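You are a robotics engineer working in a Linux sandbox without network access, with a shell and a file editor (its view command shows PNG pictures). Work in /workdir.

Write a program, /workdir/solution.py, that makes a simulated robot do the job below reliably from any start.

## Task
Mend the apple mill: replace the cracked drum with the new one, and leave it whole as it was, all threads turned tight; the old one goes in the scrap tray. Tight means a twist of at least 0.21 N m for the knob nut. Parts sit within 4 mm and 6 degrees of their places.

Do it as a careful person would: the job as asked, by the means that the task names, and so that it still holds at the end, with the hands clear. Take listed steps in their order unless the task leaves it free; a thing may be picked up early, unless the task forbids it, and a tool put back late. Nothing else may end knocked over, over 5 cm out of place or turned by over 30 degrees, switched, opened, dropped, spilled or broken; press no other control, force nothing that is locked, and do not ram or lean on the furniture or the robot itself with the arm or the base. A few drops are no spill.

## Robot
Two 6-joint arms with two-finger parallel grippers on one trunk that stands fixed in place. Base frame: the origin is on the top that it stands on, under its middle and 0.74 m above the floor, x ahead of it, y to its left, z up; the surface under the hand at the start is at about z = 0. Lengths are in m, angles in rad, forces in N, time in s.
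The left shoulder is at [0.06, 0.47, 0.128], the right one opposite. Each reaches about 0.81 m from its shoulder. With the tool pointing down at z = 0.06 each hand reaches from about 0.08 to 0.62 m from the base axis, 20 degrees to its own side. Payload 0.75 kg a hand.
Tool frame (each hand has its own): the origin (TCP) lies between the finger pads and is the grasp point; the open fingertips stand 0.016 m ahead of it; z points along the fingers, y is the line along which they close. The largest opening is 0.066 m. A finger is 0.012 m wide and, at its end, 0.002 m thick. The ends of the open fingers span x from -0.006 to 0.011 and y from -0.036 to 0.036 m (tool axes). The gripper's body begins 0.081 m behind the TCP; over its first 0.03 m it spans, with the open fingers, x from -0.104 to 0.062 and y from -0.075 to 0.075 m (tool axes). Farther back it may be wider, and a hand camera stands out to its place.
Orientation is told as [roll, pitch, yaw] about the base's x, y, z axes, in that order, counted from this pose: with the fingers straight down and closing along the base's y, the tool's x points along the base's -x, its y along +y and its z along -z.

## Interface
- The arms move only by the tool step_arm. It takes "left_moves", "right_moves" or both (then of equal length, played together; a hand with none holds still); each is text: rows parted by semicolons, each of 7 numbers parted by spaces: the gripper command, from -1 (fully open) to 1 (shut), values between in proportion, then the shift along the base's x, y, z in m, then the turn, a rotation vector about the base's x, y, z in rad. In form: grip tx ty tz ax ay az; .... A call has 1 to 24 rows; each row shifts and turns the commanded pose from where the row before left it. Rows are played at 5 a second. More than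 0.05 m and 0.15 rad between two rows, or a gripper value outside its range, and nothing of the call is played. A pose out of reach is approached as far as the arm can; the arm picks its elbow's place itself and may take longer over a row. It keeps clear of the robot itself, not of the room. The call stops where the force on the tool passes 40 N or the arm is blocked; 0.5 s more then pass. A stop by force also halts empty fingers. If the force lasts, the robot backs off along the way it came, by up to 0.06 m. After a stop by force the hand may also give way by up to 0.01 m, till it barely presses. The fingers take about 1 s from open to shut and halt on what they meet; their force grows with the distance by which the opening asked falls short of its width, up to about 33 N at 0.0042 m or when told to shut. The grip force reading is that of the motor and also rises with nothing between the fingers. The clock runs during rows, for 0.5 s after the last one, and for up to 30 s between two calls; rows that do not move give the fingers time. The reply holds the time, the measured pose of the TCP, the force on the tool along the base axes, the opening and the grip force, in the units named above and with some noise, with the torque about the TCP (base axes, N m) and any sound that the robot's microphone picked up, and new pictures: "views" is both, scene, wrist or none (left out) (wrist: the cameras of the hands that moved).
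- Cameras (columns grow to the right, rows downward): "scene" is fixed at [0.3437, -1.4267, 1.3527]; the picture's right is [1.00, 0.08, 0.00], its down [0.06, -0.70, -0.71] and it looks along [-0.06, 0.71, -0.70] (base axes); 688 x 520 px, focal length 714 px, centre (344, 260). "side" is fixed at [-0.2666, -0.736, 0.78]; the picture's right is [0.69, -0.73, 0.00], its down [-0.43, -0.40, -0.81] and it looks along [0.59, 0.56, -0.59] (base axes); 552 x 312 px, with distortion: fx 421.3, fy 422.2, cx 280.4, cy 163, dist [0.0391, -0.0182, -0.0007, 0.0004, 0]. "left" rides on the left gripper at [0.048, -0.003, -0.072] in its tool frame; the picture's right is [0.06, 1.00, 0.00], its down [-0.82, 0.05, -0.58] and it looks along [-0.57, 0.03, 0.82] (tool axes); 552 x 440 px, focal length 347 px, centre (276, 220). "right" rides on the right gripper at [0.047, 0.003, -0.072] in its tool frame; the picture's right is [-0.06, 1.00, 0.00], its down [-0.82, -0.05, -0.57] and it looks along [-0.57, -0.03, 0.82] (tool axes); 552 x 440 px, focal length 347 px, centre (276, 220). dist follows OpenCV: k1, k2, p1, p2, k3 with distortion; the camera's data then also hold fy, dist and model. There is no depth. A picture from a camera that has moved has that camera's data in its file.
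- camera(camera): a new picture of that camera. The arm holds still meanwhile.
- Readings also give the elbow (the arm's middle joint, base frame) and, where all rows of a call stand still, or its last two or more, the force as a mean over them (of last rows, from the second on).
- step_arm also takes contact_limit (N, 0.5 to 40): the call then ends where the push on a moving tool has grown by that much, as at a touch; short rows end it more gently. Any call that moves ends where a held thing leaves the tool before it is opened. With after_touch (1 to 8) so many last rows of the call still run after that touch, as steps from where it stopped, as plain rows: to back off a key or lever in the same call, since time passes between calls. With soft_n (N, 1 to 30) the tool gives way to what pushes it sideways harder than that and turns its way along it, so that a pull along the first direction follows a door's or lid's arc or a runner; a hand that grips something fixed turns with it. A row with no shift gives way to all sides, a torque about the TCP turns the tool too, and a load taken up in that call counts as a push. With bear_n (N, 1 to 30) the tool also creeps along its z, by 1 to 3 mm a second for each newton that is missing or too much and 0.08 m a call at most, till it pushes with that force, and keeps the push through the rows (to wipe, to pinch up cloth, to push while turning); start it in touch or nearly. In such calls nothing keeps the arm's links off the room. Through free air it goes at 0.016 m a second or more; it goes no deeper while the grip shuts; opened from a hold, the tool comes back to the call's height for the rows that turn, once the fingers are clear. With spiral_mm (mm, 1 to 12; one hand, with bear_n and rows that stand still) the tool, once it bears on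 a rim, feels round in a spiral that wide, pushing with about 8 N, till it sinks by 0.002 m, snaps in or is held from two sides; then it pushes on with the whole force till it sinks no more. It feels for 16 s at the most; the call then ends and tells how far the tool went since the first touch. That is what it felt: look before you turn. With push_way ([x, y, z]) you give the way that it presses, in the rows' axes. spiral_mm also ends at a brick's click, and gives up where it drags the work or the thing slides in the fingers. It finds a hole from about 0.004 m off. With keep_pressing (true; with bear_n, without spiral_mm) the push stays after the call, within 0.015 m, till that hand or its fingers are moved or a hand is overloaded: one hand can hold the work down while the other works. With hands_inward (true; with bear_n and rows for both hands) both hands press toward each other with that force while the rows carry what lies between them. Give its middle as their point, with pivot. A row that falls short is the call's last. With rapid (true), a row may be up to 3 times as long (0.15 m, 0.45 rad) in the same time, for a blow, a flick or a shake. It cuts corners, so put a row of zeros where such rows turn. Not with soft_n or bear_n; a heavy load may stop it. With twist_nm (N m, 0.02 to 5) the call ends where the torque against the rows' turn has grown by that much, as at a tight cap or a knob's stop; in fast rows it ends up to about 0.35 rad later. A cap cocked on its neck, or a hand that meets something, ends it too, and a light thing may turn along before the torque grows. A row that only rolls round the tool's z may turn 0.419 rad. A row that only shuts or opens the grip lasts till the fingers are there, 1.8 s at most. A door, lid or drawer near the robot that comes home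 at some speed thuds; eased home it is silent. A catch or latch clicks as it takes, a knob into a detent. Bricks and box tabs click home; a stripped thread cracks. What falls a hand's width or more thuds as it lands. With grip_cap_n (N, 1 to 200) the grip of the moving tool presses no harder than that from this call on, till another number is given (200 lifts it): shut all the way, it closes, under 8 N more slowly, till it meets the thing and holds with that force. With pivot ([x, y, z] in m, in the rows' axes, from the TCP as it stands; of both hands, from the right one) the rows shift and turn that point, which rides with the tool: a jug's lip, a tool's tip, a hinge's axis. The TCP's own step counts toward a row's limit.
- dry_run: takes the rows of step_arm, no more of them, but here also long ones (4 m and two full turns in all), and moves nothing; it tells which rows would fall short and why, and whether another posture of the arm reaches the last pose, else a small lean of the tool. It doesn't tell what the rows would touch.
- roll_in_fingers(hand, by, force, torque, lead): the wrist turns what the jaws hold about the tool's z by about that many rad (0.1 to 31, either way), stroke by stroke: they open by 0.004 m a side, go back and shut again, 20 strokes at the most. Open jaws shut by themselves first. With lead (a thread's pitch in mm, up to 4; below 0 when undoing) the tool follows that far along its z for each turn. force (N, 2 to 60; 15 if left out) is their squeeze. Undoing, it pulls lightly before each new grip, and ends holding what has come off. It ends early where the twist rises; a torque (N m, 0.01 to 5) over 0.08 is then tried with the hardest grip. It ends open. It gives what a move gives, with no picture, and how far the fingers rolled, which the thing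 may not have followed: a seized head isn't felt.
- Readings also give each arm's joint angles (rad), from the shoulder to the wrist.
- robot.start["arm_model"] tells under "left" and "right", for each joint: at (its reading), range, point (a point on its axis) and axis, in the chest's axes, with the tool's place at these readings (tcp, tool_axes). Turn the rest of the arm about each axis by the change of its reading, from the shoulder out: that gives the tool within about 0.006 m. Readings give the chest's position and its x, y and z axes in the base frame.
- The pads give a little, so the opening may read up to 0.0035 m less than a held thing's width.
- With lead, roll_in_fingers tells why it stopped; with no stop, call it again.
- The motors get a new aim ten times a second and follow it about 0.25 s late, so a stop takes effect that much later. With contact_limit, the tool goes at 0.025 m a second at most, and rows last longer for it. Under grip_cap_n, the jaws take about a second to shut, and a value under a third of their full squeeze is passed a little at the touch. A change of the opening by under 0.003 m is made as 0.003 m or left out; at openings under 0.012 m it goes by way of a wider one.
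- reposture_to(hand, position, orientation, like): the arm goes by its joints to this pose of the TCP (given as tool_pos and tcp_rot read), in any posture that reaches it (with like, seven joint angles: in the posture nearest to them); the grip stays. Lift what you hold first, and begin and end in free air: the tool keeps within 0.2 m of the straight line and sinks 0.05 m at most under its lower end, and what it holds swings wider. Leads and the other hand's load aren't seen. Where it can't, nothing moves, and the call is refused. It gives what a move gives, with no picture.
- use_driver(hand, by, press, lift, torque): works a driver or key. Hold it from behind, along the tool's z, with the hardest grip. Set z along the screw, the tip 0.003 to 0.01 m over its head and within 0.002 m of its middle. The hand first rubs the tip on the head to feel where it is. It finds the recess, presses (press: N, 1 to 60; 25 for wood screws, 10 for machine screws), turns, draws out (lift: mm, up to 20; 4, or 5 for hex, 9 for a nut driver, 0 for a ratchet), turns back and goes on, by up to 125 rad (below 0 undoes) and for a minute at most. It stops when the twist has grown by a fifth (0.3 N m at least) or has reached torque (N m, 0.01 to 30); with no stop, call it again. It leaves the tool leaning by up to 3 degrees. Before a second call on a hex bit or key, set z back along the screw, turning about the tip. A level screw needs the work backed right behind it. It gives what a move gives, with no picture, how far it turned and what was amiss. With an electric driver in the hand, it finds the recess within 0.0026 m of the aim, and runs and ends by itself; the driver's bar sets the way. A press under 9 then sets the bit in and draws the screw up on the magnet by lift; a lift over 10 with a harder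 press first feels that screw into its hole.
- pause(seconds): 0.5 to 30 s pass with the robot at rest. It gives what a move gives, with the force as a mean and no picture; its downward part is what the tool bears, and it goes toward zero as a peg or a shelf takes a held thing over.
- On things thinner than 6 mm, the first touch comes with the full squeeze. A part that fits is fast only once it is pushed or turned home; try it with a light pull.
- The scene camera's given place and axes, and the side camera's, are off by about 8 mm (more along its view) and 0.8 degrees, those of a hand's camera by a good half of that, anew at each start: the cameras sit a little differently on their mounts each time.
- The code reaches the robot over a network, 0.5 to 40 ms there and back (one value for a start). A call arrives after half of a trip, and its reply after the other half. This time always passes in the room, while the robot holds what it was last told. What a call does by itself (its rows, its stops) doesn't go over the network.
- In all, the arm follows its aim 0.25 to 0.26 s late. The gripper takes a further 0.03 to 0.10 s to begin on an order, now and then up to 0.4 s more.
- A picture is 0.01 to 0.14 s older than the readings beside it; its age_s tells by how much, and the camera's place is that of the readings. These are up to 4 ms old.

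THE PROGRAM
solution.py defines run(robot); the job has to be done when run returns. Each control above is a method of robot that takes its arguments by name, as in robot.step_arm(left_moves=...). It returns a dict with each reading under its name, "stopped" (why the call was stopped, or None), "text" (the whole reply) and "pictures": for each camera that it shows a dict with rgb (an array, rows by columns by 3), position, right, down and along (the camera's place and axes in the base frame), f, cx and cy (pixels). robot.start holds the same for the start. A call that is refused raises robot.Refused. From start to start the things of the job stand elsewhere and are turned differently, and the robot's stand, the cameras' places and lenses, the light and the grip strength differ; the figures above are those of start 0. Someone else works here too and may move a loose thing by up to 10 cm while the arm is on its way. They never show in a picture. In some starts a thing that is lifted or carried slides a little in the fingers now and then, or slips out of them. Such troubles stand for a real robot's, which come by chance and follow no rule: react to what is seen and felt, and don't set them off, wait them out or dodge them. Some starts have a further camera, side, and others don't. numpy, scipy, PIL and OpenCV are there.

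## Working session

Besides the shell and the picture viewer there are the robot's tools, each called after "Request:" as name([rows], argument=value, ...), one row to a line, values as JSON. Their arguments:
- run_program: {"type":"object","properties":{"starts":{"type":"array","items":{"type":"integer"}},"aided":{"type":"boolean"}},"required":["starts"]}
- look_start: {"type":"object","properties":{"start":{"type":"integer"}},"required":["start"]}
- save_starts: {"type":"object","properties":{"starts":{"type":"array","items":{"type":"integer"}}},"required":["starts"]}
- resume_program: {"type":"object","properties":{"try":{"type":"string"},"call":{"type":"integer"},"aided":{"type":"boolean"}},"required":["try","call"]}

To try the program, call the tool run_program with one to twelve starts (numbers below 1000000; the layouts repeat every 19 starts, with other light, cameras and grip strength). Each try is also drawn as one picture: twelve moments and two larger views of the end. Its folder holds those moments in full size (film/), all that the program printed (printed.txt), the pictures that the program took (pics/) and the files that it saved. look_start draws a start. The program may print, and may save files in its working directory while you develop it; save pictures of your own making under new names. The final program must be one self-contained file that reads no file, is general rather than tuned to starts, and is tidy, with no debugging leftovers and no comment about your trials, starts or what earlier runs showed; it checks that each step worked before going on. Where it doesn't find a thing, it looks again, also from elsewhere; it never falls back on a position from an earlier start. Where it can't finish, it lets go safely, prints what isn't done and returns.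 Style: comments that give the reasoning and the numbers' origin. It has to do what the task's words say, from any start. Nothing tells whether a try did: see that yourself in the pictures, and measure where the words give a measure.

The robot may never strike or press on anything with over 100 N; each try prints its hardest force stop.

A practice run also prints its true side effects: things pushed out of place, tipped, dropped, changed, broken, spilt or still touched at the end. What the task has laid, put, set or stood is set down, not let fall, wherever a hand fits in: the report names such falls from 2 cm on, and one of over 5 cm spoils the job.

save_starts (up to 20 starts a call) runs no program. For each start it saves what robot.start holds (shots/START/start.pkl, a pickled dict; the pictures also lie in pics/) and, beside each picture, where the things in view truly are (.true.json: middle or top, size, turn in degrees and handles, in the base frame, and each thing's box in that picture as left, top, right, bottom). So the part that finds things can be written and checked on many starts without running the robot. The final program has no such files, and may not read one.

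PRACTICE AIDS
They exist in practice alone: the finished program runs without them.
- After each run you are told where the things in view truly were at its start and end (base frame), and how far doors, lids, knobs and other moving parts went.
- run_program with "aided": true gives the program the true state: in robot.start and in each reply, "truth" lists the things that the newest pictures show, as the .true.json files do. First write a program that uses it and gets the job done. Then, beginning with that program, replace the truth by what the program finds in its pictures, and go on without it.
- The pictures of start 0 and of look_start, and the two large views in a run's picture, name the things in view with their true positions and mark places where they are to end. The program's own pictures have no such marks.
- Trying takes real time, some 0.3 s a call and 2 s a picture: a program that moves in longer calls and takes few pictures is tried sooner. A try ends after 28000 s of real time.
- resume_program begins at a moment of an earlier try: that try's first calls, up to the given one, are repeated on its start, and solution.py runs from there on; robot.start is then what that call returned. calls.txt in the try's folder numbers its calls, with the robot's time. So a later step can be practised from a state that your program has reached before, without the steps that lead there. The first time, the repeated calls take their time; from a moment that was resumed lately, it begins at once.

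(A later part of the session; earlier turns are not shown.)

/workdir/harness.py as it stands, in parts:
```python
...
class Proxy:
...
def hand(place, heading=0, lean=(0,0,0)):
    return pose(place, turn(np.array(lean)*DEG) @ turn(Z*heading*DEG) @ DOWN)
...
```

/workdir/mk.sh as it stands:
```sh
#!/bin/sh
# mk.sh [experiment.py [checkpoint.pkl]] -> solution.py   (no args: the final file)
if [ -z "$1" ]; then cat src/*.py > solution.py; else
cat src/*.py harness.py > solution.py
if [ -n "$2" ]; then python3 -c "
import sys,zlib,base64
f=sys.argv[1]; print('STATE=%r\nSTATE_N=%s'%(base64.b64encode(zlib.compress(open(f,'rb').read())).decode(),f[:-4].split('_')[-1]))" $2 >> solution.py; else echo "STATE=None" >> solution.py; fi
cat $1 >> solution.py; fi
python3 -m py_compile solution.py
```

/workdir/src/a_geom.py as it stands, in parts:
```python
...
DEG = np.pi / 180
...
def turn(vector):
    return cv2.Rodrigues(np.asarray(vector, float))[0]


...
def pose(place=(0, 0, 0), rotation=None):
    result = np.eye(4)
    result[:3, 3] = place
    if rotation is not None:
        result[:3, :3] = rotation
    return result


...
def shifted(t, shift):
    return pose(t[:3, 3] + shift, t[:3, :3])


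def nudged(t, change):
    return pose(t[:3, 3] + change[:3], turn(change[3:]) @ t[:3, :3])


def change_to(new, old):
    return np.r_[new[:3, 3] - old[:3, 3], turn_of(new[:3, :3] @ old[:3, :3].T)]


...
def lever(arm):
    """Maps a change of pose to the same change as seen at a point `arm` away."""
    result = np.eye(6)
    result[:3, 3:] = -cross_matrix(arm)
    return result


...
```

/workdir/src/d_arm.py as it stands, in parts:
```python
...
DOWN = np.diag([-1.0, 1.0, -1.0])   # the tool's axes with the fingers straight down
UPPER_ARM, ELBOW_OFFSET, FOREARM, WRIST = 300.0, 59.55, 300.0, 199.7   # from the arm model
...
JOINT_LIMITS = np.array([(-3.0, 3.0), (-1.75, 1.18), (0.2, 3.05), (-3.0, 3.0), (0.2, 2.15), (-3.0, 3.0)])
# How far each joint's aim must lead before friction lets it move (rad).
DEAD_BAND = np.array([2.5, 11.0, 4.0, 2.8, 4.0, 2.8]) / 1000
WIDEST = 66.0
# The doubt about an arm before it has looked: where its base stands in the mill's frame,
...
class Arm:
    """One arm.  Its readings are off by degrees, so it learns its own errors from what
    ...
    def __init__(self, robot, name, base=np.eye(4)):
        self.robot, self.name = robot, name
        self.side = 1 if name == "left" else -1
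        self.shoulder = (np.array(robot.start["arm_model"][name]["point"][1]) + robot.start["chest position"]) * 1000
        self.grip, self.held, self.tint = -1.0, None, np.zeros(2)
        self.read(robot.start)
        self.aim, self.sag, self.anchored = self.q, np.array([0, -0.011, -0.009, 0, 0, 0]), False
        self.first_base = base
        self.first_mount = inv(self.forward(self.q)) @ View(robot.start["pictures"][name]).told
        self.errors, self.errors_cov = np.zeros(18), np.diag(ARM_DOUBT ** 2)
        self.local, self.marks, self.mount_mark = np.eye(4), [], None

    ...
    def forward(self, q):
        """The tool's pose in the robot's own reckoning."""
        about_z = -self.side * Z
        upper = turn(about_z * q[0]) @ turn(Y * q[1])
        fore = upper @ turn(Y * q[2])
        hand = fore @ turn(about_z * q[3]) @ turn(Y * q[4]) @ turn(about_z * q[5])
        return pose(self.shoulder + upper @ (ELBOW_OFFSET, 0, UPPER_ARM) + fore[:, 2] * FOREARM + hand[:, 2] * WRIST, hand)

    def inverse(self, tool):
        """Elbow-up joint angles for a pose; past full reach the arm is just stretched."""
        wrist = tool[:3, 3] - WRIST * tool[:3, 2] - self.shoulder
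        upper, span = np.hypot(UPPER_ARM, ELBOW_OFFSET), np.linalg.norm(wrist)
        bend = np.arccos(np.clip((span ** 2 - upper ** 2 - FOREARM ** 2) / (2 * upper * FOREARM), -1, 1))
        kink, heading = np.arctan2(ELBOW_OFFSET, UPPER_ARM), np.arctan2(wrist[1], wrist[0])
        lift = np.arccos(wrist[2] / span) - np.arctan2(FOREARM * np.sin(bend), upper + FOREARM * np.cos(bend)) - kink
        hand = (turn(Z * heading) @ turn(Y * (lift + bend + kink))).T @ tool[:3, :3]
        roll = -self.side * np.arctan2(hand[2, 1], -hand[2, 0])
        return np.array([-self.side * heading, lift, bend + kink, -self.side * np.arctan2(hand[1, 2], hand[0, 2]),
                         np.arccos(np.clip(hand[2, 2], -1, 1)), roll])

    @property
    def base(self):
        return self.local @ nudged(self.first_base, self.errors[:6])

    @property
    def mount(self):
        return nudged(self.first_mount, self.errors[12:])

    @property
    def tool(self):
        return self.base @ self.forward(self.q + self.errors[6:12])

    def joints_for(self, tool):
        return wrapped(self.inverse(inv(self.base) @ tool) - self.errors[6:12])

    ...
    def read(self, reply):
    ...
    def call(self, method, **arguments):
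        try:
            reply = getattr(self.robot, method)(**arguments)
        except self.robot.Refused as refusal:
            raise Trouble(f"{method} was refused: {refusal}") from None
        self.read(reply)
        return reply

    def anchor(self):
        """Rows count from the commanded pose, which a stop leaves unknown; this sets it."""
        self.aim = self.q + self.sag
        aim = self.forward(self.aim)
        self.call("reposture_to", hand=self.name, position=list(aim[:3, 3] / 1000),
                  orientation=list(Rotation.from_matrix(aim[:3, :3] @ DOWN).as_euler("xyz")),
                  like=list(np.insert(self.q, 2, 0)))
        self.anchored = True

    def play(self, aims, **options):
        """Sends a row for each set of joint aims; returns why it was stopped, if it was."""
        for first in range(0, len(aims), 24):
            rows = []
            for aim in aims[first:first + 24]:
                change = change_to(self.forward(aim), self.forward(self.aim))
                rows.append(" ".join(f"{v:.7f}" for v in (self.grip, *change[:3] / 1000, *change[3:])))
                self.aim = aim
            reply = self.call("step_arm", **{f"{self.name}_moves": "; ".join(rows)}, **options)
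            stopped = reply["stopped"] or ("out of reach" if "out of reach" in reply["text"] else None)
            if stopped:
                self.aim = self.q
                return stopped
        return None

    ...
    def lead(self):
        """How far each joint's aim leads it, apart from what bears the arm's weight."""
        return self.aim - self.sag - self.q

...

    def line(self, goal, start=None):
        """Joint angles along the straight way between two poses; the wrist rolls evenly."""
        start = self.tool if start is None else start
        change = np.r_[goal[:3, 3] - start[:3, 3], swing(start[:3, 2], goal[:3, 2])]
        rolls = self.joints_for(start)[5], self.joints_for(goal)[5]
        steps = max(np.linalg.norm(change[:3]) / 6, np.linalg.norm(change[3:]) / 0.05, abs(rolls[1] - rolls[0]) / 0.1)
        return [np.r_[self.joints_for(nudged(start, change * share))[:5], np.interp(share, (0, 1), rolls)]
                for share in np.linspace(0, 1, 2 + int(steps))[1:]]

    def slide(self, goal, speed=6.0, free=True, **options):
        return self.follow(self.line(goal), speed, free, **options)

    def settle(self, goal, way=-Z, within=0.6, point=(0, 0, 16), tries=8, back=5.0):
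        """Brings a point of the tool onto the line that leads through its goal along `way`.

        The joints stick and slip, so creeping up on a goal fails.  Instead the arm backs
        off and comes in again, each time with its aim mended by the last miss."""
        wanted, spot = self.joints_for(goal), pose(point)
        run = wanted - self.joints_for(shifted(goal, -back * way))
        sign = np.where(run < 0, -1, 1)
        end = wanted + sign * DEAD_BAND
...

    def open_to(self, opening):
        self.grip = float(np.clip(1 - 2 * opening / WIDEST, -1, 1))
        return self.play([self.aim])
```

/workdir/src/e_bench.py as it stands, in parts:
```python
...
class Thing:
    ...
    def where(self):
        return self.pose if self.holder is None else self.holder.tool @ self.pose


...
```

```bash
cd /workdir && python3 - <<'E'
from lib import *
np.set_printoptions(precision=1)
st,name=4,'left'
log=pickle.load(open(f'runs/022_start{st}/log.pkl','rb'))
a=Arm.__new__(Arm); a.side=1 if name=='left' else -1; a.shoulder=np.array([60,470*a.side,128.])
L=[l for l in log if l[0]==name]
q0,aim,q,F,M=(np.array([l[k] for l in L]) for k in (2,3,4,5,6)); s=np.sign(q-q0); lead=(aim-q)*1000
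for i in range(40): print(L[i][1],s[i].astype(int),'j1 %.1f j6 %.1f'%(lead[i,0]-1.9*s[i,0],lead[i,5]-2.8*s[i,5]),'q1 %.0f'%(q[i,0]*1000), 'aimxyz',a.forward(aim[i])[:3,3])
E
grep -n "" runs/022_start4/calls.txt | sed -n 8,12p | cut -c1-400
```

```text
fast [ 1  1  1 -1 -1  1] j1 0.5 j6 3.9 q1 510 aimxyz [239.4 397.1 273. ]
slow [-1 -1  1  1 -1 -1] j1 2.8 j6 3.4 q1 503 aimxyz [235.6 398.5 272.4]
slow [ 1  1 -1 -1  1  1] j1 8.7 j6 7.1 q1 509 aimxyz [243.1 395.7 273.4]
slow [ 1  1  1  1  1 -1] j1 1.0 j6 3.8 q1 517 aimxyz [235.9 394.6 263.7]
fast [ 1  1 -1  1 -1 -1] j1 0.3 j6 -2.8 q1 1063 aimxyz [285.6 110.1 294.3]
slow [-1  1 -1 -1 -1 -1] j1 2.8 j6 1.3 q1 1056 aimxyz [295.  105.1 289.6]
slow [ 1 -1  1  1  1  1] j1 0.3 j6 4.1 q1 1071 aimxyz [276.1 115.3 298.9]
slow [-1  1  1  1 -1  1] j1 -0.1 j6 0.7 q1 1059 aimxyz [288.7 106.7 277.6]
fast [-1  1 -1  1  1  1] j1 -2.1 j6 6.9 q1 937 aimxyz [243.8 100.7 274.8]
slow [-1  1 -1  1  1  1] j1 -1.3 j6 6.3 q1 928 aimxyz [247.4  99.  270. ]
slow [ 1 -1  1 -1 -1 -1] j1 1.0 j6 5.2 q1 938 aimxyz [240.3 102.6 279.6]
slow [-1 -1  1  1  1 -1] j1 -3.5 j6 0.8 q1 930 aimxyz [240.3 108.4 282.2]
fast [ 1 -1  1 -1 -1 -1] j1 4.6 j6 3.8 q1 1275 aimxyz [159.8 265.1 324. ]
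slow [ 1  1  1  1 -1 -1] j1 -3.4 j6 -2.5 q1 1291 aimxyz [157.8 258.  312.5]
slow [-1 -1 -1 -1  1  1] j1 4.0 j6 1.9 q1 1271 aimxyz [161.6 272.7 335.3]
slow [ 1  1 -1  1  1  1] j1 -1.7 j6 -6.6 q1 1289 aimxyz [157.1 259.5 322.8]
fast [-1 -1  1  1 -1 -1] j1 -6.7 j6 -3.3 q1 530 aimxyz [182.4 333.2 278.1]
slow [-1 -1  1 -1  1 -1] j1 -1.7 j6 -0.4 q1 517 aimxyz [176.8 340.7 276.8]
slow [ 1  1 -1  1 -1  1] j1 -1.3 j6 2.2 q1 529 aimxyz [187.8 325.6 279.2]
slow [ 1  1 -1  1 -1  1] j1 -6.9 j6 -6.9 q1 535 aimxyz [187.8 325.6 279.2]
fast [ 1  1 -1 -1 -1  1] j1 2.2 j6 7.9 q1 1144 aimxyz [198.9  71.9 306.6]
slow [-1  1  1 -1  1  1] j1 2.2 j6 5.0 q1 1139 aimxyz [204.   74.5 288.2]
slow [ 1 -1 -1  1 -1 -1] j1 1.7 j6 4.0 q1 1152 aimxyz [193.4  70.2 325.2]
slow [ 1 -1 -1  1 -1  1] j1 2.0 j6 -0.0 q1 1152 aimxyz [193.4  70.2 325.2]
fast [-1 -1  1 -1  1 -1] j1 -0.4 j6 4.7 q1 584 aimxyz [290.1 371.5 312.2]
slow [-1 -1  1  1 -1 -1] j1 -3.8 j6 -2.7 q1 579 aimxyz [286.3 373.4 312.7]
slow [ 1  1 -1 -1  1  1] j1 -0.7 j6 3.1 q1 588 aimxyz [293.8 369.4 311.7]
slow [-1 -1  1 -1 -1  1] j1 -0.7 j6 -2.5 q1 576 aimxyz [288.6 377.5 313.7]
fast [ 1  1 -1 -1  1  1] j1 3.0 j6 0.5 q1 1483 aimxyz [180.4 152.  265.6]
slow [ 1 -1 -1  1  1  1] j1 4.7 j6 1.5 q1 1489 aimxyz [175.2 154.5 278.1]
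slow [-1  1  1 -1 -1 -1] j1 -0.3 j6 -1.0 q1 1482 aimxyz [185.5 150.1 253. ]
slow [-1 -1  1  1 -1  1] j1 0.8 j6 1.7 q1 1481 aimxyz [180.8 156.5 267.7]
fast [-1  1 -1  1  1 -1] j1 0.4 j6 1.0 q1 750 aimxyz [289.9 129.4 300.1]
slow [-1 -1  1 -1  1  1] j1 0.9 j6 3.9 q1 742 aimxyz [287.5 139.1 304.2]
slow [ 1  1 -1  1 -1 -1] j1 2.0 j6 -2.6 q1 753 aimxyz [292.  119.8 295.8]
slow [-1  1  1 -1 -1 -1] j1 3.1 j6 10.7 q1 739 aimxyz [297.5 129.1 283.4]
fast [ 1 -1  1 -1  1  1] j1 6.9 j6 5.9 q1 1196 aimxyz [220.7 274.9 298.6]
slow [-1 -1  1 -1 -1 -1] j1 6.0 j6 7.0 q1 1192 aimxyz [222.9 281.1 300.6]
slow [ 1  1 -1  1  1  1] j1 4.7 j6 7.2 q1 1206 aimxyz [218.3 268.8 296.5]
slow [-1 -1 -1 -1 -1 -1] j1 2.7 j6 1.3 q1 1196 aimxyz [224.6 276.8 310.3]
8:8 16.8 s step_arm
9:9 18.8 s step_arm
10:10 19.9 s step_arm
11:11 21.9 s step_arm
12:12 27.2 s step_arm
```

```bash
cd /workdir && cat > exp6.py <<'E'
def run(robot):
    robot=Proxy(robot); a=Arm(robot,'right'); a.anchor(); log=[]
    a.slide(hand((230,-250,300)),30); a.anchor(); base=a.aim
    one=np.array([1,0,0,0,0,1.])
    amp=np.array([8,26,18,12,14,12])/1000
    def rec(tag): log.append((tag,a.aim,a.q,a.force,a.torque,a.reply['t']))
    for k in range(10): a.play([base-amp]*3); a.play([base+amp*u for u in (-.3,.3,.6,.8,.9,1,1)]); rec('A')
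    for k in range(10): a.play([base-amp]*3+[base+amp*u for u in np.linspace(-1,1,21)]); rec('B')
    for k in range(10): a.play([base-amp]*3+[base+amp]); rec('C')
    for k in range(10): a.play([base+amp]*3); rec('hold')
    for k in range(30): a.play([base+amp*(1+k*.03)]); rec('tiny')
    for k in range(10): a.play([base+amp*(2+k*.15)]); rec('small')
    for k in range(10): a.play([base+amp*(3.5+k*.15+j*.015) for j in range(10)]); rec('smallslow')
    for k in range(10):
        a.play([base-amp]*3+[base+amp*u for u in (-.3,.3,.6,.8,.9,1,1)]); rec('D0')
        for j in range(3): a.call('pause',seconds=1.0); rec('D%d'%(j+1))
    pickle.dump(log,open('log.pkl','wb'))
E
./mk.sh exp6.py
```

```text
(no output)
```

Request:
run_program(starts=[4], aided=true)

```text
start 4: the program crashed; ended at 168 s after 104 calls; force stops 0; side effects: none; picture: runs/023_start4/film.png
truly, at the start (base frame, m): new drum middle [0.104, -0.141, 0.024], turned -105.0 degrees; spacer ring middle [0.255, -0.133, 0.089], turned 90.0 degrees; handwheel middle [0.255, -0.164, 0.09], turned 90.0 degrees; bearing cap middle [0.255, -0.002, 0.104], turned -90.0 degrees; bearing cap middle [0.255, -0.118, 0.104], turned -90.0 degrees; wooden hopper middle [0.255, -0.06, 0.146], turned -90.0 degrees; knob nut middle [0.291, -0.002, 0.166], turned -90.0 degrees; knob nut middle [0.219, -0.118, 0.166], turned -90.0 degrees; cracked drum middle [0.255, -0.077, 0.09], turned -90.0 degrees; scrap tray inside top [0.43, 0.2, 0.004], turned -90.0 degrees; drum stand middle [0.27, 0.19, 0.018], turned -90.0 degrees; slotted block middle [0.23, -0.322, 0.009], turned -90.0 degrees; scrap tray middle [0.43, 0.2, 0.013], turned -90.0 degrees
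truly, at the end (base frame, m): new drum middle [0.104, -0.141, 0.024], turned -105.0 degrees; spacer ring middle [0.255, -0.133, 0.089], turned 90.0 degrees; handwheel middle [0.255, -0.164, 0.09], turned 90.0 degrees; bearing cap middle [0.255, -0.002, 0.104], turned -90.0 degrees; bearing cap middle [0.255, -0.118, 0.104], turned -90.0 degrees; wooden hopper middle [0.255, -0.06, 0.146], turned -90.0 degrees; knob nut middle [0.291, -0.002, 0.166], turned -90.0 degrees; knob nut middle [0.219, -0.118, 0.166], turned -90.0 degrees; cracked drum middle [0.255, -0.077, 0.09], turned -90.0 degrees; scrap tray inside top [0.43, 0.2, 0.004], turned -90.0 degrees; slotted block middle [0.23, -0.322, 0.009], turned -90.0 degrees; drum stand middle [0.27, 0.19, 0.018], turned -90.0 degrees; scrap tray middle [0.43, 0.2, 0.013], turned -90.0 degrees; leaflet middle [0.553, -0.437, 0.133], turned -93.0 degrees
Traceback (most recent call last):
  File "solution.py", line 986, in run
    a.play([base-amp]*3+[base+amp*u for u in (-.3,.3,.6,.8,.9,1,1)]); rec('D0')
    ~~~~~~^^^^^^^^^^^^^^^^^^^^^^^^^^^^^^^^^^^^^^^^^^^^^^^^^^^^^^^^^^
  File "solution.py", line 675, in play
    reply = self.call("step_arm", **{f"{self.name}_moves": "; ".join(rows)}, **options)
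  File "solution.py", line 654, in call
    raise Trouble(f"{method} was refused: {refusal}") from None
<run_path>.Trouble: step_arm was refused: row 1 steps farther than a row can; nothing moved
```

```bash
cd /workdir && python3 - <<'E'
from lib import *
np.set_printoptions(precision=1)
log=pickle.load(open(f'runs/023_start4/log.pkl','rb'))
a=Arm.__new__(Arm); a.side=-1; a.shoulder=np.array([60,-470,128.])
tags=list(dict.fromkeys(l[0] for l in log))
for t in tags:
    L=[l for l in log if l[0]==t]; lead=np.array([(l[1]-l[2])*1000 for l in L]); c=np.array([change_to(a.forward(l[2]),a.forward(l[1])) for l in L]); c[:,3:]*=1000
    print(t,'lead',lead.mean(0),'sd',lead.std(0),'cart sd',c.std(0))
    if t in('A','tiny','small','hold','smallslow'): print('   j1',lead[:,0]); print('   j6',lead[:,5]);  print('   j5',lead[:,4])
E
```

```text
Traceback (most recent call last):
  File "<stdin>", line 3, in <module>
FileNotFoundError: [Errno 2] No such file or directory: 'runs/023_start4/log.pkl'
```

```bash
cd /workdir && sed -i "s/^    for k in range(10):$/    a.play([base+amp*u for u in (4,3,2,1)])\n    for k in range(10):/" exp6.py && ./mk.sh exp6.py
```

```text
(no output)
```

Request:
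run_program(starts=[4], aided=true)

```text
start 4: the program ran to its end; ended at 241 s after 144 calls; force stops 0; side effects: none; picture: runs/024_start4/film.png
truly, at the start (base frame, m): new drum middle [0.104, -0.141, 0.024], turned -105.0 degrees; spacer ring middle [0.255, -0.133, 0.089], turned 90.0 degrees; handwheel middle [0.255, -0.164, 0.09], turned 90.0 degrees; bearing cap middle [0.255, -0.002, 0.104], turned -90.0 degrees; bearing cap middle [0.255, -0.118, 0.104], turned -90.0 degrees; wooden hopper middle [0.255, -0.06, 0.146], turned -90.0 degrees; knob nut middle [0.291, -0.002, 0.166], turned -90.0 degrees; knob nut middle [0.219, -0.118, 0.166], turned -90.0 degrees; cracked drum middle [0.255, -0.077, 0.09], turned -90.0 degrees; scrap tray inside top [0.43, 0.2, 0.004], turned -90.0 degrees; drum stand middle [0.27, 0.19, 0.018], turned -90.0 degrees; slotted block middle [0.23, -0.322, 0.009], turned -90.0 degrees; scrap tray middle [0.43, 0.2, 0.013], turned -90.0 degrees
truly, at the end (base frame, m): new drum middle [0.104, -0.141, 0.024], turned -105.0 degrees; spacer ring middle [0.255, -0.133, 0.089], turned 90.0 degrees; handwheel middle [0.255, -0.164, 0.09], turned 90.0 degrees; bearing cap middle [0.255, -0.002, 0.104], turned -90.0 degrees; bearing cap middle [0.255, -0.118, 0.104], turned -90.0 degrees; wooden hopper middle [0.255, -0.06, 0.146], turned -90.0 degrees; knob nut middle [0.291, -0.002, 0.166], turned -90.0 degrees; knob nut middle [0.219, -0.118, 0.166], turned -90.0 degrees; cracked drum middle [0.255, -0.077, 0.09], turned -90.0 degrees; scrap tray inside top [0.43, 0.2, 0.004], turned -90.0 degrees; slotted block middle [0.23, -0.322, 0.009], turned -90.0 degrees; drum stand middle [0.27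, 0.19, 0.018], turned -90.0 degrees; scrap tray middle [0.43, 0.2, 0.013], turned -90.0 degrees; leaflet middle [0.553, -0.437, 0.133], turned -93.0 degrees
```

```bash
cd /workdir && cat > t.py <<'E'
from lib import *
import sys
np.set_printoptions(precision=1)
log=pickle.load(open(glob.glob(f'runs/{sys.argv[1]}*/log.pkl')[0],'rb'))
a=Arm.__new__(Arm); a.side=-1; a.shoulder=np.array([60,-470,128.])
tags=list(dict.fromkeys(l[0] for l in log))
for t in tags:
    L=[l for l in log if l[0]==t]; lead=np.array([(l[1]-l[2])*1000 for l in L]); c=np.array([change_to(a.forward(l[2]),a.forward(l[1])) for l in L]); c[:,3:]*=1000
    print(t,'lead',lead.mean(0),'sd',lead.std(0),'cart sd',c.std(0))
    if t in('A','tiny','small','hold','smallslow'): print('   j1',lead[:,0]); print('   j6',lead[:,5]);  print('   j5',lead[:,4])
E
python3 t.py 024
```

```text
A lead [ 1.8 -3.5 -0.8  6.1  3.3  4.9] sd [1.7 1.9 2.1 2.6 1.7 3.1] cart sd [0.5 0.5 0.4 2.7 1.5 2.1]
   j1 [ 0.9  2.2  1.6  2.9 -1.2  2.6  4.1  0.4  4.5  0.2]
   j6 [ 4.2  4.1  3.3  5.8  2.1  6.2  9.2  6.2  9.7 -1.2]
   j5 [6.1 5.9 2.5 4.6 2.1 3.1 3.  1.6 3.1 0.9]
B lead [-1.9 -1.7 -4.7  4.4  3.6 -4.9] sd [2.4 2.1 3.1 2.1 2.  4. ] cart sd [0.8 0.4 0.6 1.7 2.4 2.9]
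C lead [-2.2  3.8 -9.9  3.7  7.8 -8.5] sd [2.3 2.8 2.5 0.9 1.3 2.2] cart sd [0.8 0.8 0.5 1.2 1.3 2. ]
hold lead [ -3.7   7.4 -15.8   2.5   5.3  -8.2] sd [0.3 0.6 1.2 0.4 0.4 0.5] cart sd [0.1 0.1 0.5 1.7 1.  0.5]
   j1 [-3.5 -3.7 -3.1 -3.3 -3.3 -3.7 -3.9 -4.2 -3.9 -4.1]
   j6 [-9.6 -8.1 -7.8 -7.8 -7.8 -8.1 -8.2 -8.4 -8.2 -8.4]
   j5 [5.5 5.9 5.8 5.1 5.3 5.7 4.5 4.9 5.3 5.5]
tiny lead [ -5.7  -0.  -12.3   2.1   5.4  -8.2] sd [1.6 2.4 2.7 1.8 1.3 1.5] cart sd [0.5 0.8 0.4 1.8 1.9 1.8]
   j1 [-4.1 -4.3 -4.7 -5.1 -3.1 -4.6 -7.6 -7.4 -7.1 -7.5 -6.5 -6.3 -6.4 -6.2 -5.9 -5.7 -5.9 -6.4 -6.2 -5.9 -4.9 -6.3 -7.7 -7.5 -8.  -7.2 -6.1 -3.  -2.1 -2.2]
   j6 [ -8.4  -8.7  -8.8  -8.9  -7.3  -8.2 -11.  -10.6 -10.3  -9.5  -8.7  -8.3  -8.2  -7.8  -7.4  -7.1  -6.9  -7.1  -6.7  -6.3  -5.5  -6.1  -8.3  -7.9  -7.2 -11.2 -11.3  -6.9  -7.5  -7.4]
   j5 [5.7 4.4 5.1 5.8 6.2 3.9 3.6 4.1 4.5 5.7 5.5 6.  2.7 3.3 3.7 4.4 5.5 4.8 5.7 6.8 6.4 6.8 4.5 5.4 6.5 6.7 7.7 7.5 7.3 6.7]
small lead [-2.1 -2.2 -9.4  3.9  7.5 -6.3] sd [1.5 1.2 2.7 2.5 1.3 2.2] cart sd [0.4 0.5 0.6 2.1 2.5 2.8]
   j1 [-1.7 -1.  -4.8 -4.  -3.5 -1.6 -0.  -0.8 -2.9 -1.1]
   j6 [-5.7 -3.9 -5.4 -4.2 -2.8 -9.1 -7.4 -6.7 -9.7 -7.7]
   j5 [6.3 8.1 9.7 7.1 8.8 6.9 5.2 6.9 7.2 8.8]
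smallslow lead [ -4.7  -3.2 -16.2   2.    8.6  -5.7] sd [2.1 2.1 4.8 1.4 2.6 1.2] cart sd [0.8 0.4 1.3 3.7 2.3 2.4]
   j1 [-0.2 -3.9 -4.1 -3.7 -3.4 -4.4 -4.9 -6.9 -7.2 -7.9]
   j6 [-5.9 -7.7 -7.2 -5.9 -3.9 -5.2 -5.1 -4.6 -4.6 -7.1]
   j5 [ 7.   7.2  3.4  6.1  8.8 10.9 10.1 11.7 12.4  8.6]
D0 lead [ -7.2  -0.7 -23.5   5.8   9.5  -9.2] sd [1.6 1.4 1.6 2.3 1.  1.7] cart sd [0.6 0.6 0.4 1.8 1.9 0.9]
D1 lead [ -7.1  -1.  -24.4   5.1   9.7  -9. ] sd [1.7 1.4 2.  3.  1.2 1.6] cart sd [0.6 0.5 0.5 2.  2.5 0.8]
D2 lead [ -7.4  -1.3 -24.8   5.2   9.3  -9.2] sd [1.6 1.3 1.9 3.  1.1 1.6] cart sd [0.6 0.5 0.5 1.9 2.5 0.8]
D3 lead [ -7.4  -1.5 -25.3   5.1   9.2  -9.2] sd [1.7 1.1 2.1 3.  1.2 1.6] cart sd [0.6 0.5 0.6 2.1 2.5 0.8]
```

```bash
cd /workdir && cat plot.py; cat > t.py <<'E'
from lib import *
import sys
from plot import plot
np.set_printoptions(precision=1)
log=pickle.load(open(glob.glob(f'runs/{sys.argv[1]}*/log.pkl')[0],'rb'))
a=Arm.__new__(Arm); a.side=-1; a.shoulder=np.array([60,-470,128.])
c=np.array([change_to(a.forward(l[2]),a.forward(l[1])) for l in log]); c[:,3:]*=1000
F=np.array([l[3] for l in log])
W=1500;im=np.full((900,W,3),255,np.uint8)
for row,(D,sc) in enumerate(((c[:,:3],14),(c[:,3:],8),(F,25))):
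    cv2.line(im,(0,row*300+150),(W,row*300+150),(180,)*3)
    for k in range(3):
        p=np.c_[np.arange(len(D))*W/len(D),row*300+150-D[:,k]*sc].astype(np.int32); col=[(255,0,0),(0,160,0),(0,0,255)][k]; cv2.polylines(im,[p],False,col,1)
        for q in p: cv2.circle(im,tuple(map(int,q)),2,col,-1)
for i,l in enumerate(log):
    if i==0 or l[0][0]!=log[i-1][0][0] or (l[0]!=log[i-1][0] and l[0][0]!='D'): x=int(i*W/len(log)); cv2.line(im,(x,0),(x,900),(200,)*3); cv2.putText(im,l[0],(x,12),0,.5,(0,0,0))
Image.fromarray(im).save('v/a.png')
E
python3 t.py 024
```

```text
import numpy as np,cv2
def plot(series,w=620,h=420,title=''):
    im=np.full((h,w,3),255,np.uint8); P=np.vstack([np.c_[x,y] for x,y in series]); lo,hi=P.min(0),P.max(0); sp=np.maximum(hi-lo,1e-9)
    f=lambda x,y:np.int32(np.c_[40+(np.array(x)-lo[0])/sp[0]*(w-50),h-25-(np.array(y)-lo[1])/sp[1]*(h-45)])
    cols=[(255,0,0),(0,0,255),(0,150,0),(200,0,200),(0,170,170),(0,0,0),(255,140,0)]
    for k in range(6):
        x,y=lo+sp*k/5; p=f([x],[y])[0]
        cv2.line(im,(p[0],20),(p[0],h-25),(225,225,225)); cv2.line(im,(40,p[1]),(w-10,p[1]),(225,225,225))
        cv2.putText(im,'%.3g'%x,(p[0]-15,h-8),0,.4,(0,0,0)); cv2.putText(im,'%.3g'%y,(0,p[1]+4),0,.4,(0,0,0))
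    for k,(x,y) in enumerate(series):
        p=f(x,y); cv2.polylines(im,[p],False,cols[k%7],1,cv2.LINE_AA)
        for q in p: cv2.circle(im,tuple(q),2,cols[k%7],-1)
    cv2.putText(im,title,(45,14),0,.5,(0,0,0)); return im
```

View /workdir/v/a.png

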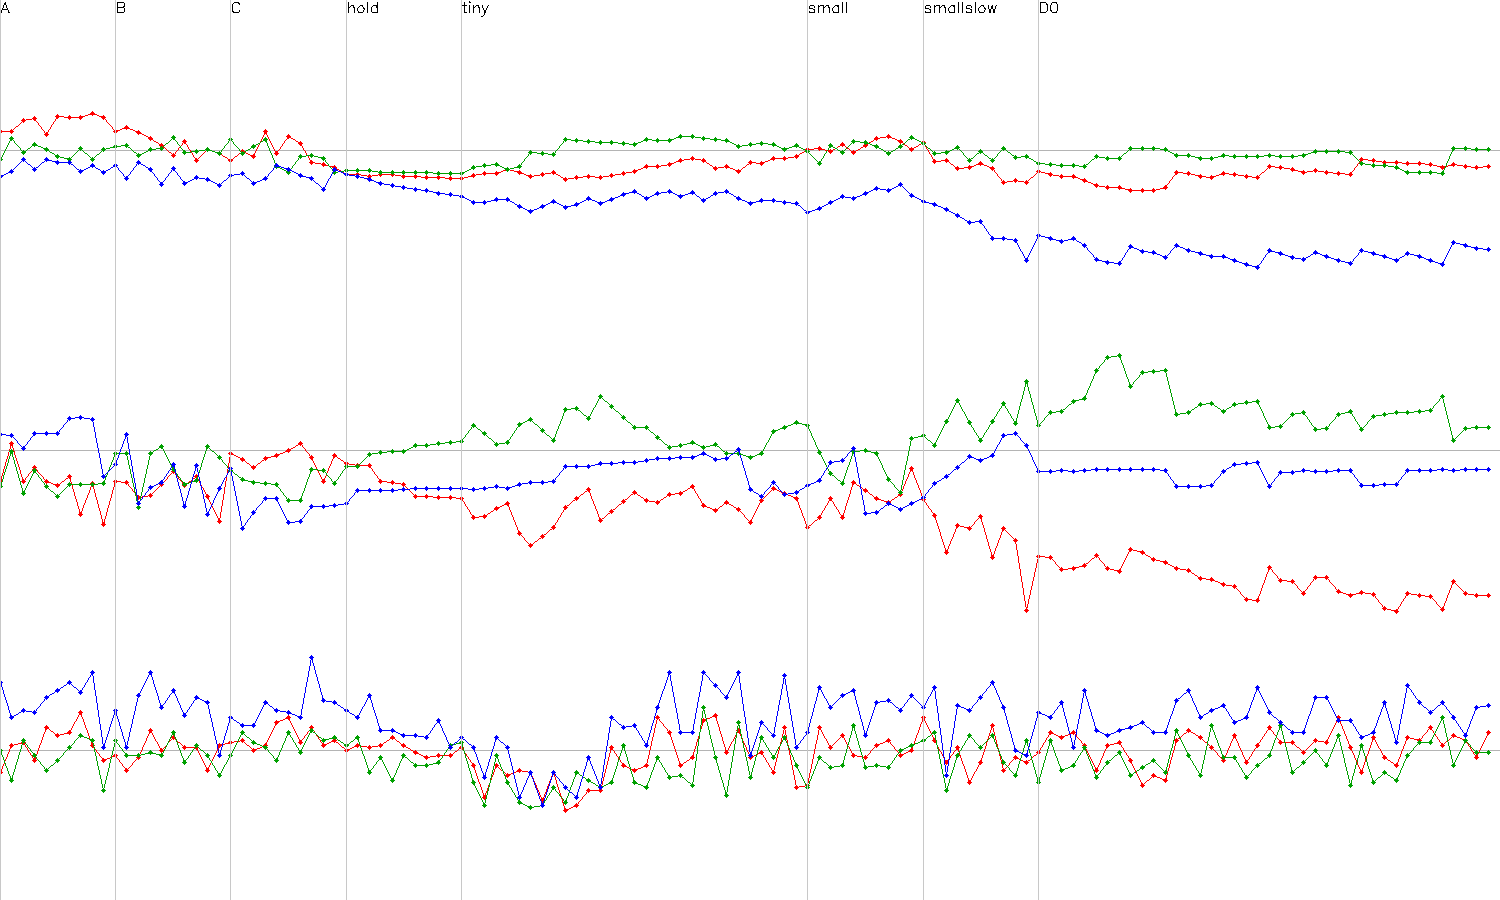

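```bash
cd /workdir
python3 - <<'E'
s=open('src/d_arm.py').read()
s=s.replace('''# How far each joint's aim must lead before friction lets it move (rad).
DEAD_BAND = np.array([2.5, 11.0, 4.0, 2.8, 4.0, 2.8]) / 1000
''','''# Fitted to slow moves both ways, in rad: how far each joint sags behind its aim for each
# metre of the lever that the arm's weight has on it, and how far the aim must lead before
# friction lets it move, without load and for each metre of that lever.
SAG = np.array([0, 55.0, 36.0, 70.0, 30.0, 0]) / 1000
DRAG = np.array([2.0, 4.7, 2.0, 2.7, 2.9, 2.4]) / 1000
DRAG_BY_LOAD = np.array([0, 28.0, 13.0, 0, 30.0, 0]) / 1000
''')
s=s.replace("self.aim, self.sag, self.anchored = self.q, np.array([0, -0.011, -0.009, 0, 0, 0]), False","self.aim, self.bias = self.q, np.zeros(6)")
i=s.index("    def anchor(self):"); j=s.index("    def play(self")
s=s[:i]+'''    def anchor(self):
        """Rows count from the commanded pose, which is not told at the start; this sets it."""
        self.aim, self.bias = self.q + self.friction(self.q)[0] - self.bias, np.zeros(6)
        aim = self.forward(self.aim)
        self.call("reposture_to", hand=self.name, position=list(aim[:3, 3] / 1000),
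                  orientation=list(Rotation.from_matrix(aim[:3, :3] @ DOWN).as_euler("xyz")),
                  like=list(np.insert(self.q, 2, 0)))

'''+s[j:]
s=s.replace("                self.aim = self.q\n                return stopped","                self.aim, self.bias = self.q, np.zeros(6)\n                return stopped")
i=s.index("    @property\n    def lead(self):"); j=s.index("    def line(self")
s=s[:i]+'''    def friction(self, q):
        """The middle and the half width of the band in which each joint's aim may lead it
        without moving it."""
        elbow, wrist, axes = self.links(q)
        hand = wrist + 110 * axes[5]
        arms = [0 * X, (elbow + hand) / 2 - self.shoulder, hand - elbow, hand - wrist, hand - wrist, 0 * X]
        lever_arm = (np.cross(arms, -Z) * axes).sum(1) / 1000
        return self.bias - SAG * lever_arm, DRAG + DRAG_BY_LOAD * abs(lever_arm)

    def follow(self, path, speed, free=True, **options):
        """Runs through joint angles at `speed` mm a row, each joint's aim leading it by
        what friction takes, so that the tool keeps to the path."""
        path = np.array([self.q, *path])
        tools = [self.forward(q) for q in path]
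        steps = [change_to(b, a) for a, b in zip(tools, tools[1:])]
        travel = np.cumsum([0] + [max(np.linalg.norm(s[:3]), 230 * np.linalg.norm(s[3:]), 1e-6) for s in steps])
        # Fast moves begin and end gently.
        rows = int(np.ceil(travel[-1] / speed)) + (3 if speed > 8 else 0)
        pace = np.minimum(np.minimum(np.arange(rows) + 1, rows - np.arange(rows)), 3 if speed > 8 else 1)
        marks = np.cumsum(pace) / pace.sum() * travel[-1]
        middle, band = self.friction(self.q)
        at, side, aims = self.q, np.clip((self.aim - middle - self.q) / band, -1, 1), []
        driven = np.zeros(6, bool)
        for q in np.array([np.interp(marks, travel, joint) for joint in path.T]).T:
            # The band is known to about 2 mrad, so it is not crossed for less than that.
            moves = (abs(q - at) > 0.0015) | ((q - at) * side > 0) & (abs(side) > 0.6)
            side, at, driven = np.where(moves, np.sign(q - at), side), np.where(moves, q, at), driven | moves
            middle, band = self.friction(q)
            aims.append(at + middle + side * band)
        stopped = self.play(aims, **options)
        if free and not stopped:
            # The true command wanders off the one sent by some tenths of a mm a call.
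            self.bias = self.bias + np.where(driven, 0.7, 0.3) * np.clip(at - self.q, -0.015, 0.015)
        return stopped

'''+s[j:]
i=s.index("    def settle(self"); j=s.index("    def open_to")
s=s[:i]+'''    def settle(self, goal, way=-Z, within=0.7, point=(0, 0, 16), tries=6, back=0.0):
        spot = pose(point)
        self.trace = []
        for attempt in range(tries + 1):
            miss = change_to(goal @ spot, self.tool @ spot)
            along = miss[:3] @ way
            across, askew = np.linalg.norm(miss[:3] - along * way), np.linalg.norm(miss[3:]) / DEG
            self.trace.append('%.1f/%.1f/%.1f' % (across, along, askew))
            near = abs(along) < max(1.5, within) and askew < max(0.7, within) and across < within
            if near or attempt == tries or attempt > 1 and along > 3:
                return near
            above = [self.joints_for(shifted(goal, -back * way))] if back else []
            if self.follow(above + [self.joints_for(goal)], 2 if back else 1):
                return False

'''+s[j:]
s=s.replace('''    def inverse(self, tool):''','''    def links(self, q):
        """The places of the elbow and the wrist, and the joints' axes."""
        about_z = -self.side * Z
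        upper = turn(about_z * q[0]) @ turn(Y * q[1])
        fore = upper @ turn(Y * q[2])
        bent = fore @ turn(about_z * q[3]) @ turn(Y * q[4])
        elbow = self.shoulder + upper @ (ELBOW_OFFSET, 0, UPPER_ARM)
        return elbow, elbow + fore[:, 2] * FOREARM, np.array([about_z, upper[:, 1], upper[:, 1], fore @ about_z, bent[:, 1], bent[:, 2]])

    def inverse(self, tool):''')
open('src/d_arm.py','w').write(s)
E
cat > exp6.py <<'E'
def run(robot):
    robot=Proxy(robot); rng=np.random.default_rng(0); log=[]
    L,R=[Arm(robot,n) for n in ('left','right')]
    for a in (L,R): a.anchor()
    L.slide(hand((250,400,300)),30); a=R
    for c,way in (((255,-180,230),-Z),((291,-2,222),-Z),((215,-390,70),-Z),((255,-240,135),Y)):
        a.slide(hand((c[0],c[1],235)),25)
        for back in (0,4):
          for k in range(7):
            g=nudged(hand(c),np.r_[rng.uniform(-1,1,3)*2,rng.uniform(-1,1,3)*0.01])
            a.slide(shifted(g,-way*(8 if c[2]>210 else 20)),8); a.slide(g,4); ok=a.settle(g,way,0.5,back=back)
            tr=list(a.trace); a.slide(shifted(g,way*4),2); m=change_to(a.tool@pose((0,0,16)),g@pose((0,0,16)))[:3]-4*way
            a.slide(shifted(g,way*(14 if c[2]>215 and c[1]<-10 or c[2]<200 else 6)),2); m2=change_to(a.tool@pose((0,0,16)),g@pose((0,0,16)))[:3]-way*(14 if c[2]>215 and c[1]<-10 or c[2]<200 else 6)
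            log.append((c,back,tr,m,m2,way))
          S=log[-7:]; lat=lambda m:np.linalg.norm(m-(m@way)*way)
          print(c,back,'tries',[len(s[2])-1 for s in S],'first',[s[2][0][:-4] for s in S],'on',np.array([lat(s[3]) for s in S]),np.array([s[3]@way for s in S]),'on2',np.array([lat(s[4]) for s in S]),np.array([s[4]@way for s in S]))
        print('bias',a.bias*1000)
        a.slide(hand((c[0],c[1],235)),25)
E
./mk.sh exp6.py
```

```text
(no output)
```

Request:
run_program(starts=[8], aided=true)

```text
start 8: the program ran to its end; ended at 464 s after 365 calls; force stops 0; side effects: none; picture: runs/025_start8/film.png
truly, at the start (base frame, m): new drum middle [0.064, 0.144, 0.024], turned -124.0 degrees; spacer ring middle [0.255, -0.133, 0.089], turned 90.0 degrees; handwheel middle [0.255, -0.164, 0.09], turned 90.0 degrees; bearing cap middle [0.255, -0.002, 0.104], turned -90.0 degrees; bearing cap middle [0.255, -0.118, 0.104], turned -90.0 degrees; wooden hopper middle [0.255, -0.06, 0.146], turned -90.0 degrees; knob nut middle [0.291, -0.002, 0.166], turned -90.0 degrees; knob nut middle [0.219, -0.118, 0.166], turned -90.0 degrees; cracked drum middle [0.255, -0.077, 0.09], turned -90.0 degrees; scrap tray inside top [0.43, 0.2, 0.004], turned -90.0 degrees; drum stand middle [0.27, 0.19, 0.018], turned -90.0 degrees; leaflet middle [0.495, -0.257, 0.133], turned -95.0 degrees; scrap tray middle [0.43, 0.2, 0.013], turned -90.0 degrees; slotted block middle [0.23, -0.322, 0.009], turned -90.0 degrees
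truly, at the end (base frame, m): new drum middle [0.064, 0.144, 0.024], turned -124.0 degrees; handwheel middle [0.255, -0.164, 0.09], turned 90.0 degrees; bearing cap middle [0.255, -0.002, 0.104], turned -90.0 degrees; bearing cap middle [0.255, -0.118, 0.104], turned -90.0 degrees; wooden hopper middle [0.255, -0.06, 0.146], turned -90.0 degrees; knob nut middle [0.291, -0.002, 0.166], turned -90.0 degrees; knob nut middle [0.219, -0.118, 0.166], turned -90.0 degrees; cracked drum middle [0.255, -0.077, 0.09], turned -90.0 degrees; scrap tray inside top [0.43, 0.2, 0.004], turned -90.0 degrees; slotted block middle [0.23, -0.322, 0.009], turned -90.0 degrees; leaflet middle [0.495, -0.257, 0.133], turned -95.0 degrees; drum stand middle [0.27, 0.19, 0.018], turned -90.0 degrees; scrap tray middle [0.43, 0.2, 0.013], turned -90.0 degrees
(255, -180, 230) 0 tries [1, 3, 2, 4, 0, 0, 1] first ['0.9/1.1', '1.1/-0.8', '1.3/2.5', '0.9/0.4', '0.2/0.8', '0.2/-0.1', '0.5/-0.3'] on [0.4 0.4 0.6 0.2 0.6 0.4 0.4] [-0.4 -0.5 -0.9 -0.1 -0.3 -0.3 -0.4] on2 [1.5 0.9 0.9 0.9 0.7 0.2 0.6] [-0.8  1.4  0.1 -0.5 -0.4 -1.1  0.1]
(255, -180, 230) 4 tries [3, 5, 3, 2, 1, 0, 2] first ['0.3/2.5', '0.6/0.1', '0.7/0.9', '0.6/0.3', '1.0/-0.2', '0.5/-0.2', '0.2/2.3'] on [0.1 1.  0.6 0.5 1.6 0.6 0.7] [-0.2  0.  -0.5 -0.2  0.4 -0.6  0.2] on2 [0.4 0.4 0.2 0.7 0.6 0.5 0.7] [ 1.6 -0.6 -0.6 -2.4  0.4  0.2 -2.2]
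bias [-0.2  0.   3.1 -0.1 -2.2 -1.7]
(291, -2, 222) 0 tries [1, 4, 6, 3, 6, 3, 2] first ['0.4/-1.9', '0.5/-0.4', '0.5/-6.0', '1.7/-2.3', '1.1/-2.8', '2.4/0.6', '0.9/1.8'] on [0.4 0.6 0.4 1.3 0.7 1.2 0.9] [ 0.3  0.8 -3.1  0.3 -1.7 -6.6  2.6] on2 [0.7 0.5 0.8 0.4 1.9 1.2 1.1] [0.4 1.1 2.1 0.4 0.4 7.  3. ]
(291, -2, 222) 4 tries [1, 0, 2, 1, 1, 5, 3] first ['0.3/-3.2', '0.1/0.9', '1.3/-2.3', '0.3/-3.6', '0.4/-2.2', '0.9/-2.3', '0.4/-2.1'] on [0.5 0.4 1.2 1.  0.6 0.2 0.5] [ 0.4  1.2  1.7 -2.2  0.  -0.   0. ] on2 [0.2 0.5 0.8 0.3 1.  0.8 1.2] [-0.2 -0.1 -1.3  1.6 -0.1 -0.5 -4.7]
bias [ -2.1   5.5 -10.6  -1.8  11.4   0.1]
(215, -390, 70) 0 tries [2, 6, 0, 4, 5, 0, 2] first ['1.1/0.1', '1.2/0.1', '0.3/-0.0', '0.9/-0.0', '0.7/0.7', '0.4/0.6', '0.5/-0.0'] on [0.5 0.4 0.9 0.6 0.2 0.1 0.4] [-0.2 -0.5 -0.6 -0.9 -0.2  0.5 -0.5] on2 [0.2 0.1 0.6 0.7 0.6 0.5 1.3] [-0.3  0.1 -0.1  0.2  0.1  0.3 -0.5]
(215, -390, 70) 4 tries [1, 2, 3, 1, 1, 3, 0] first ['0.7/0.6', '0.5/-0.0', '0.7/0.4', '0.7/0.6', '0.6/0.4', '1.4/0.6', '0.2/1.3'] on [0.4 0.8 0.6 0.6 0.3 0.5 0.1] [ 0.2 -0.2 -0.2  0.2 -0.5  0.3 -0. ] on2 [0.7 0.9 0.8 0.3 0.2 1.  0.2] [-0.5  0.7 -0.5 -0.5  0.1  0.3  0.6]
bias [ 0.9 -6.2 -3.3 -2.1  8.9  3.3]
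(255, -240, 135) 0 tries [6, 0, 4, 0, 1, 1, 0] first ['0.6/0.6', '0.3/1.3', '1.0/0.7', '0.3/0.3', '0.6/1.6', '1.0/1.1', '0.5/-0.2'] on [0.8 1.  0.9 0.3 0.1 1.1 0.5] [-1.2 -0.6 -1.4  0.8 -0.9  0.3 -1.6] on2 [0.8 0.6 1.1 0.7 0.8 0.8 0.1] [ 1.3 -0.1  0.7 -0.2 -0.6 -0.1  0.7]
(255, -240, 135) 4 tries [5, 6, 1, 0, 3, 3, 5] first ['0.5/0.1', '1.0/0.7', '1.0/2.2', '0.4/0.7', '1.5/0.4', '1.1/-0.9', '0.7/1.4'] on [0.8 1.  0.8 0.5 0.2 0.7 0.7] [ 1.4  1.5  0.4 -0.1 -1.1  0.6  0.1] on2 [1.1 0.3 0.  0.5 0.4 0.4 1. ] [-0.1  0.2  0.2  0.3 -0.1 -0.4 -0.1]
bias [-3.7 -3.5 -3.6  5.5  5.  -3.4]
```

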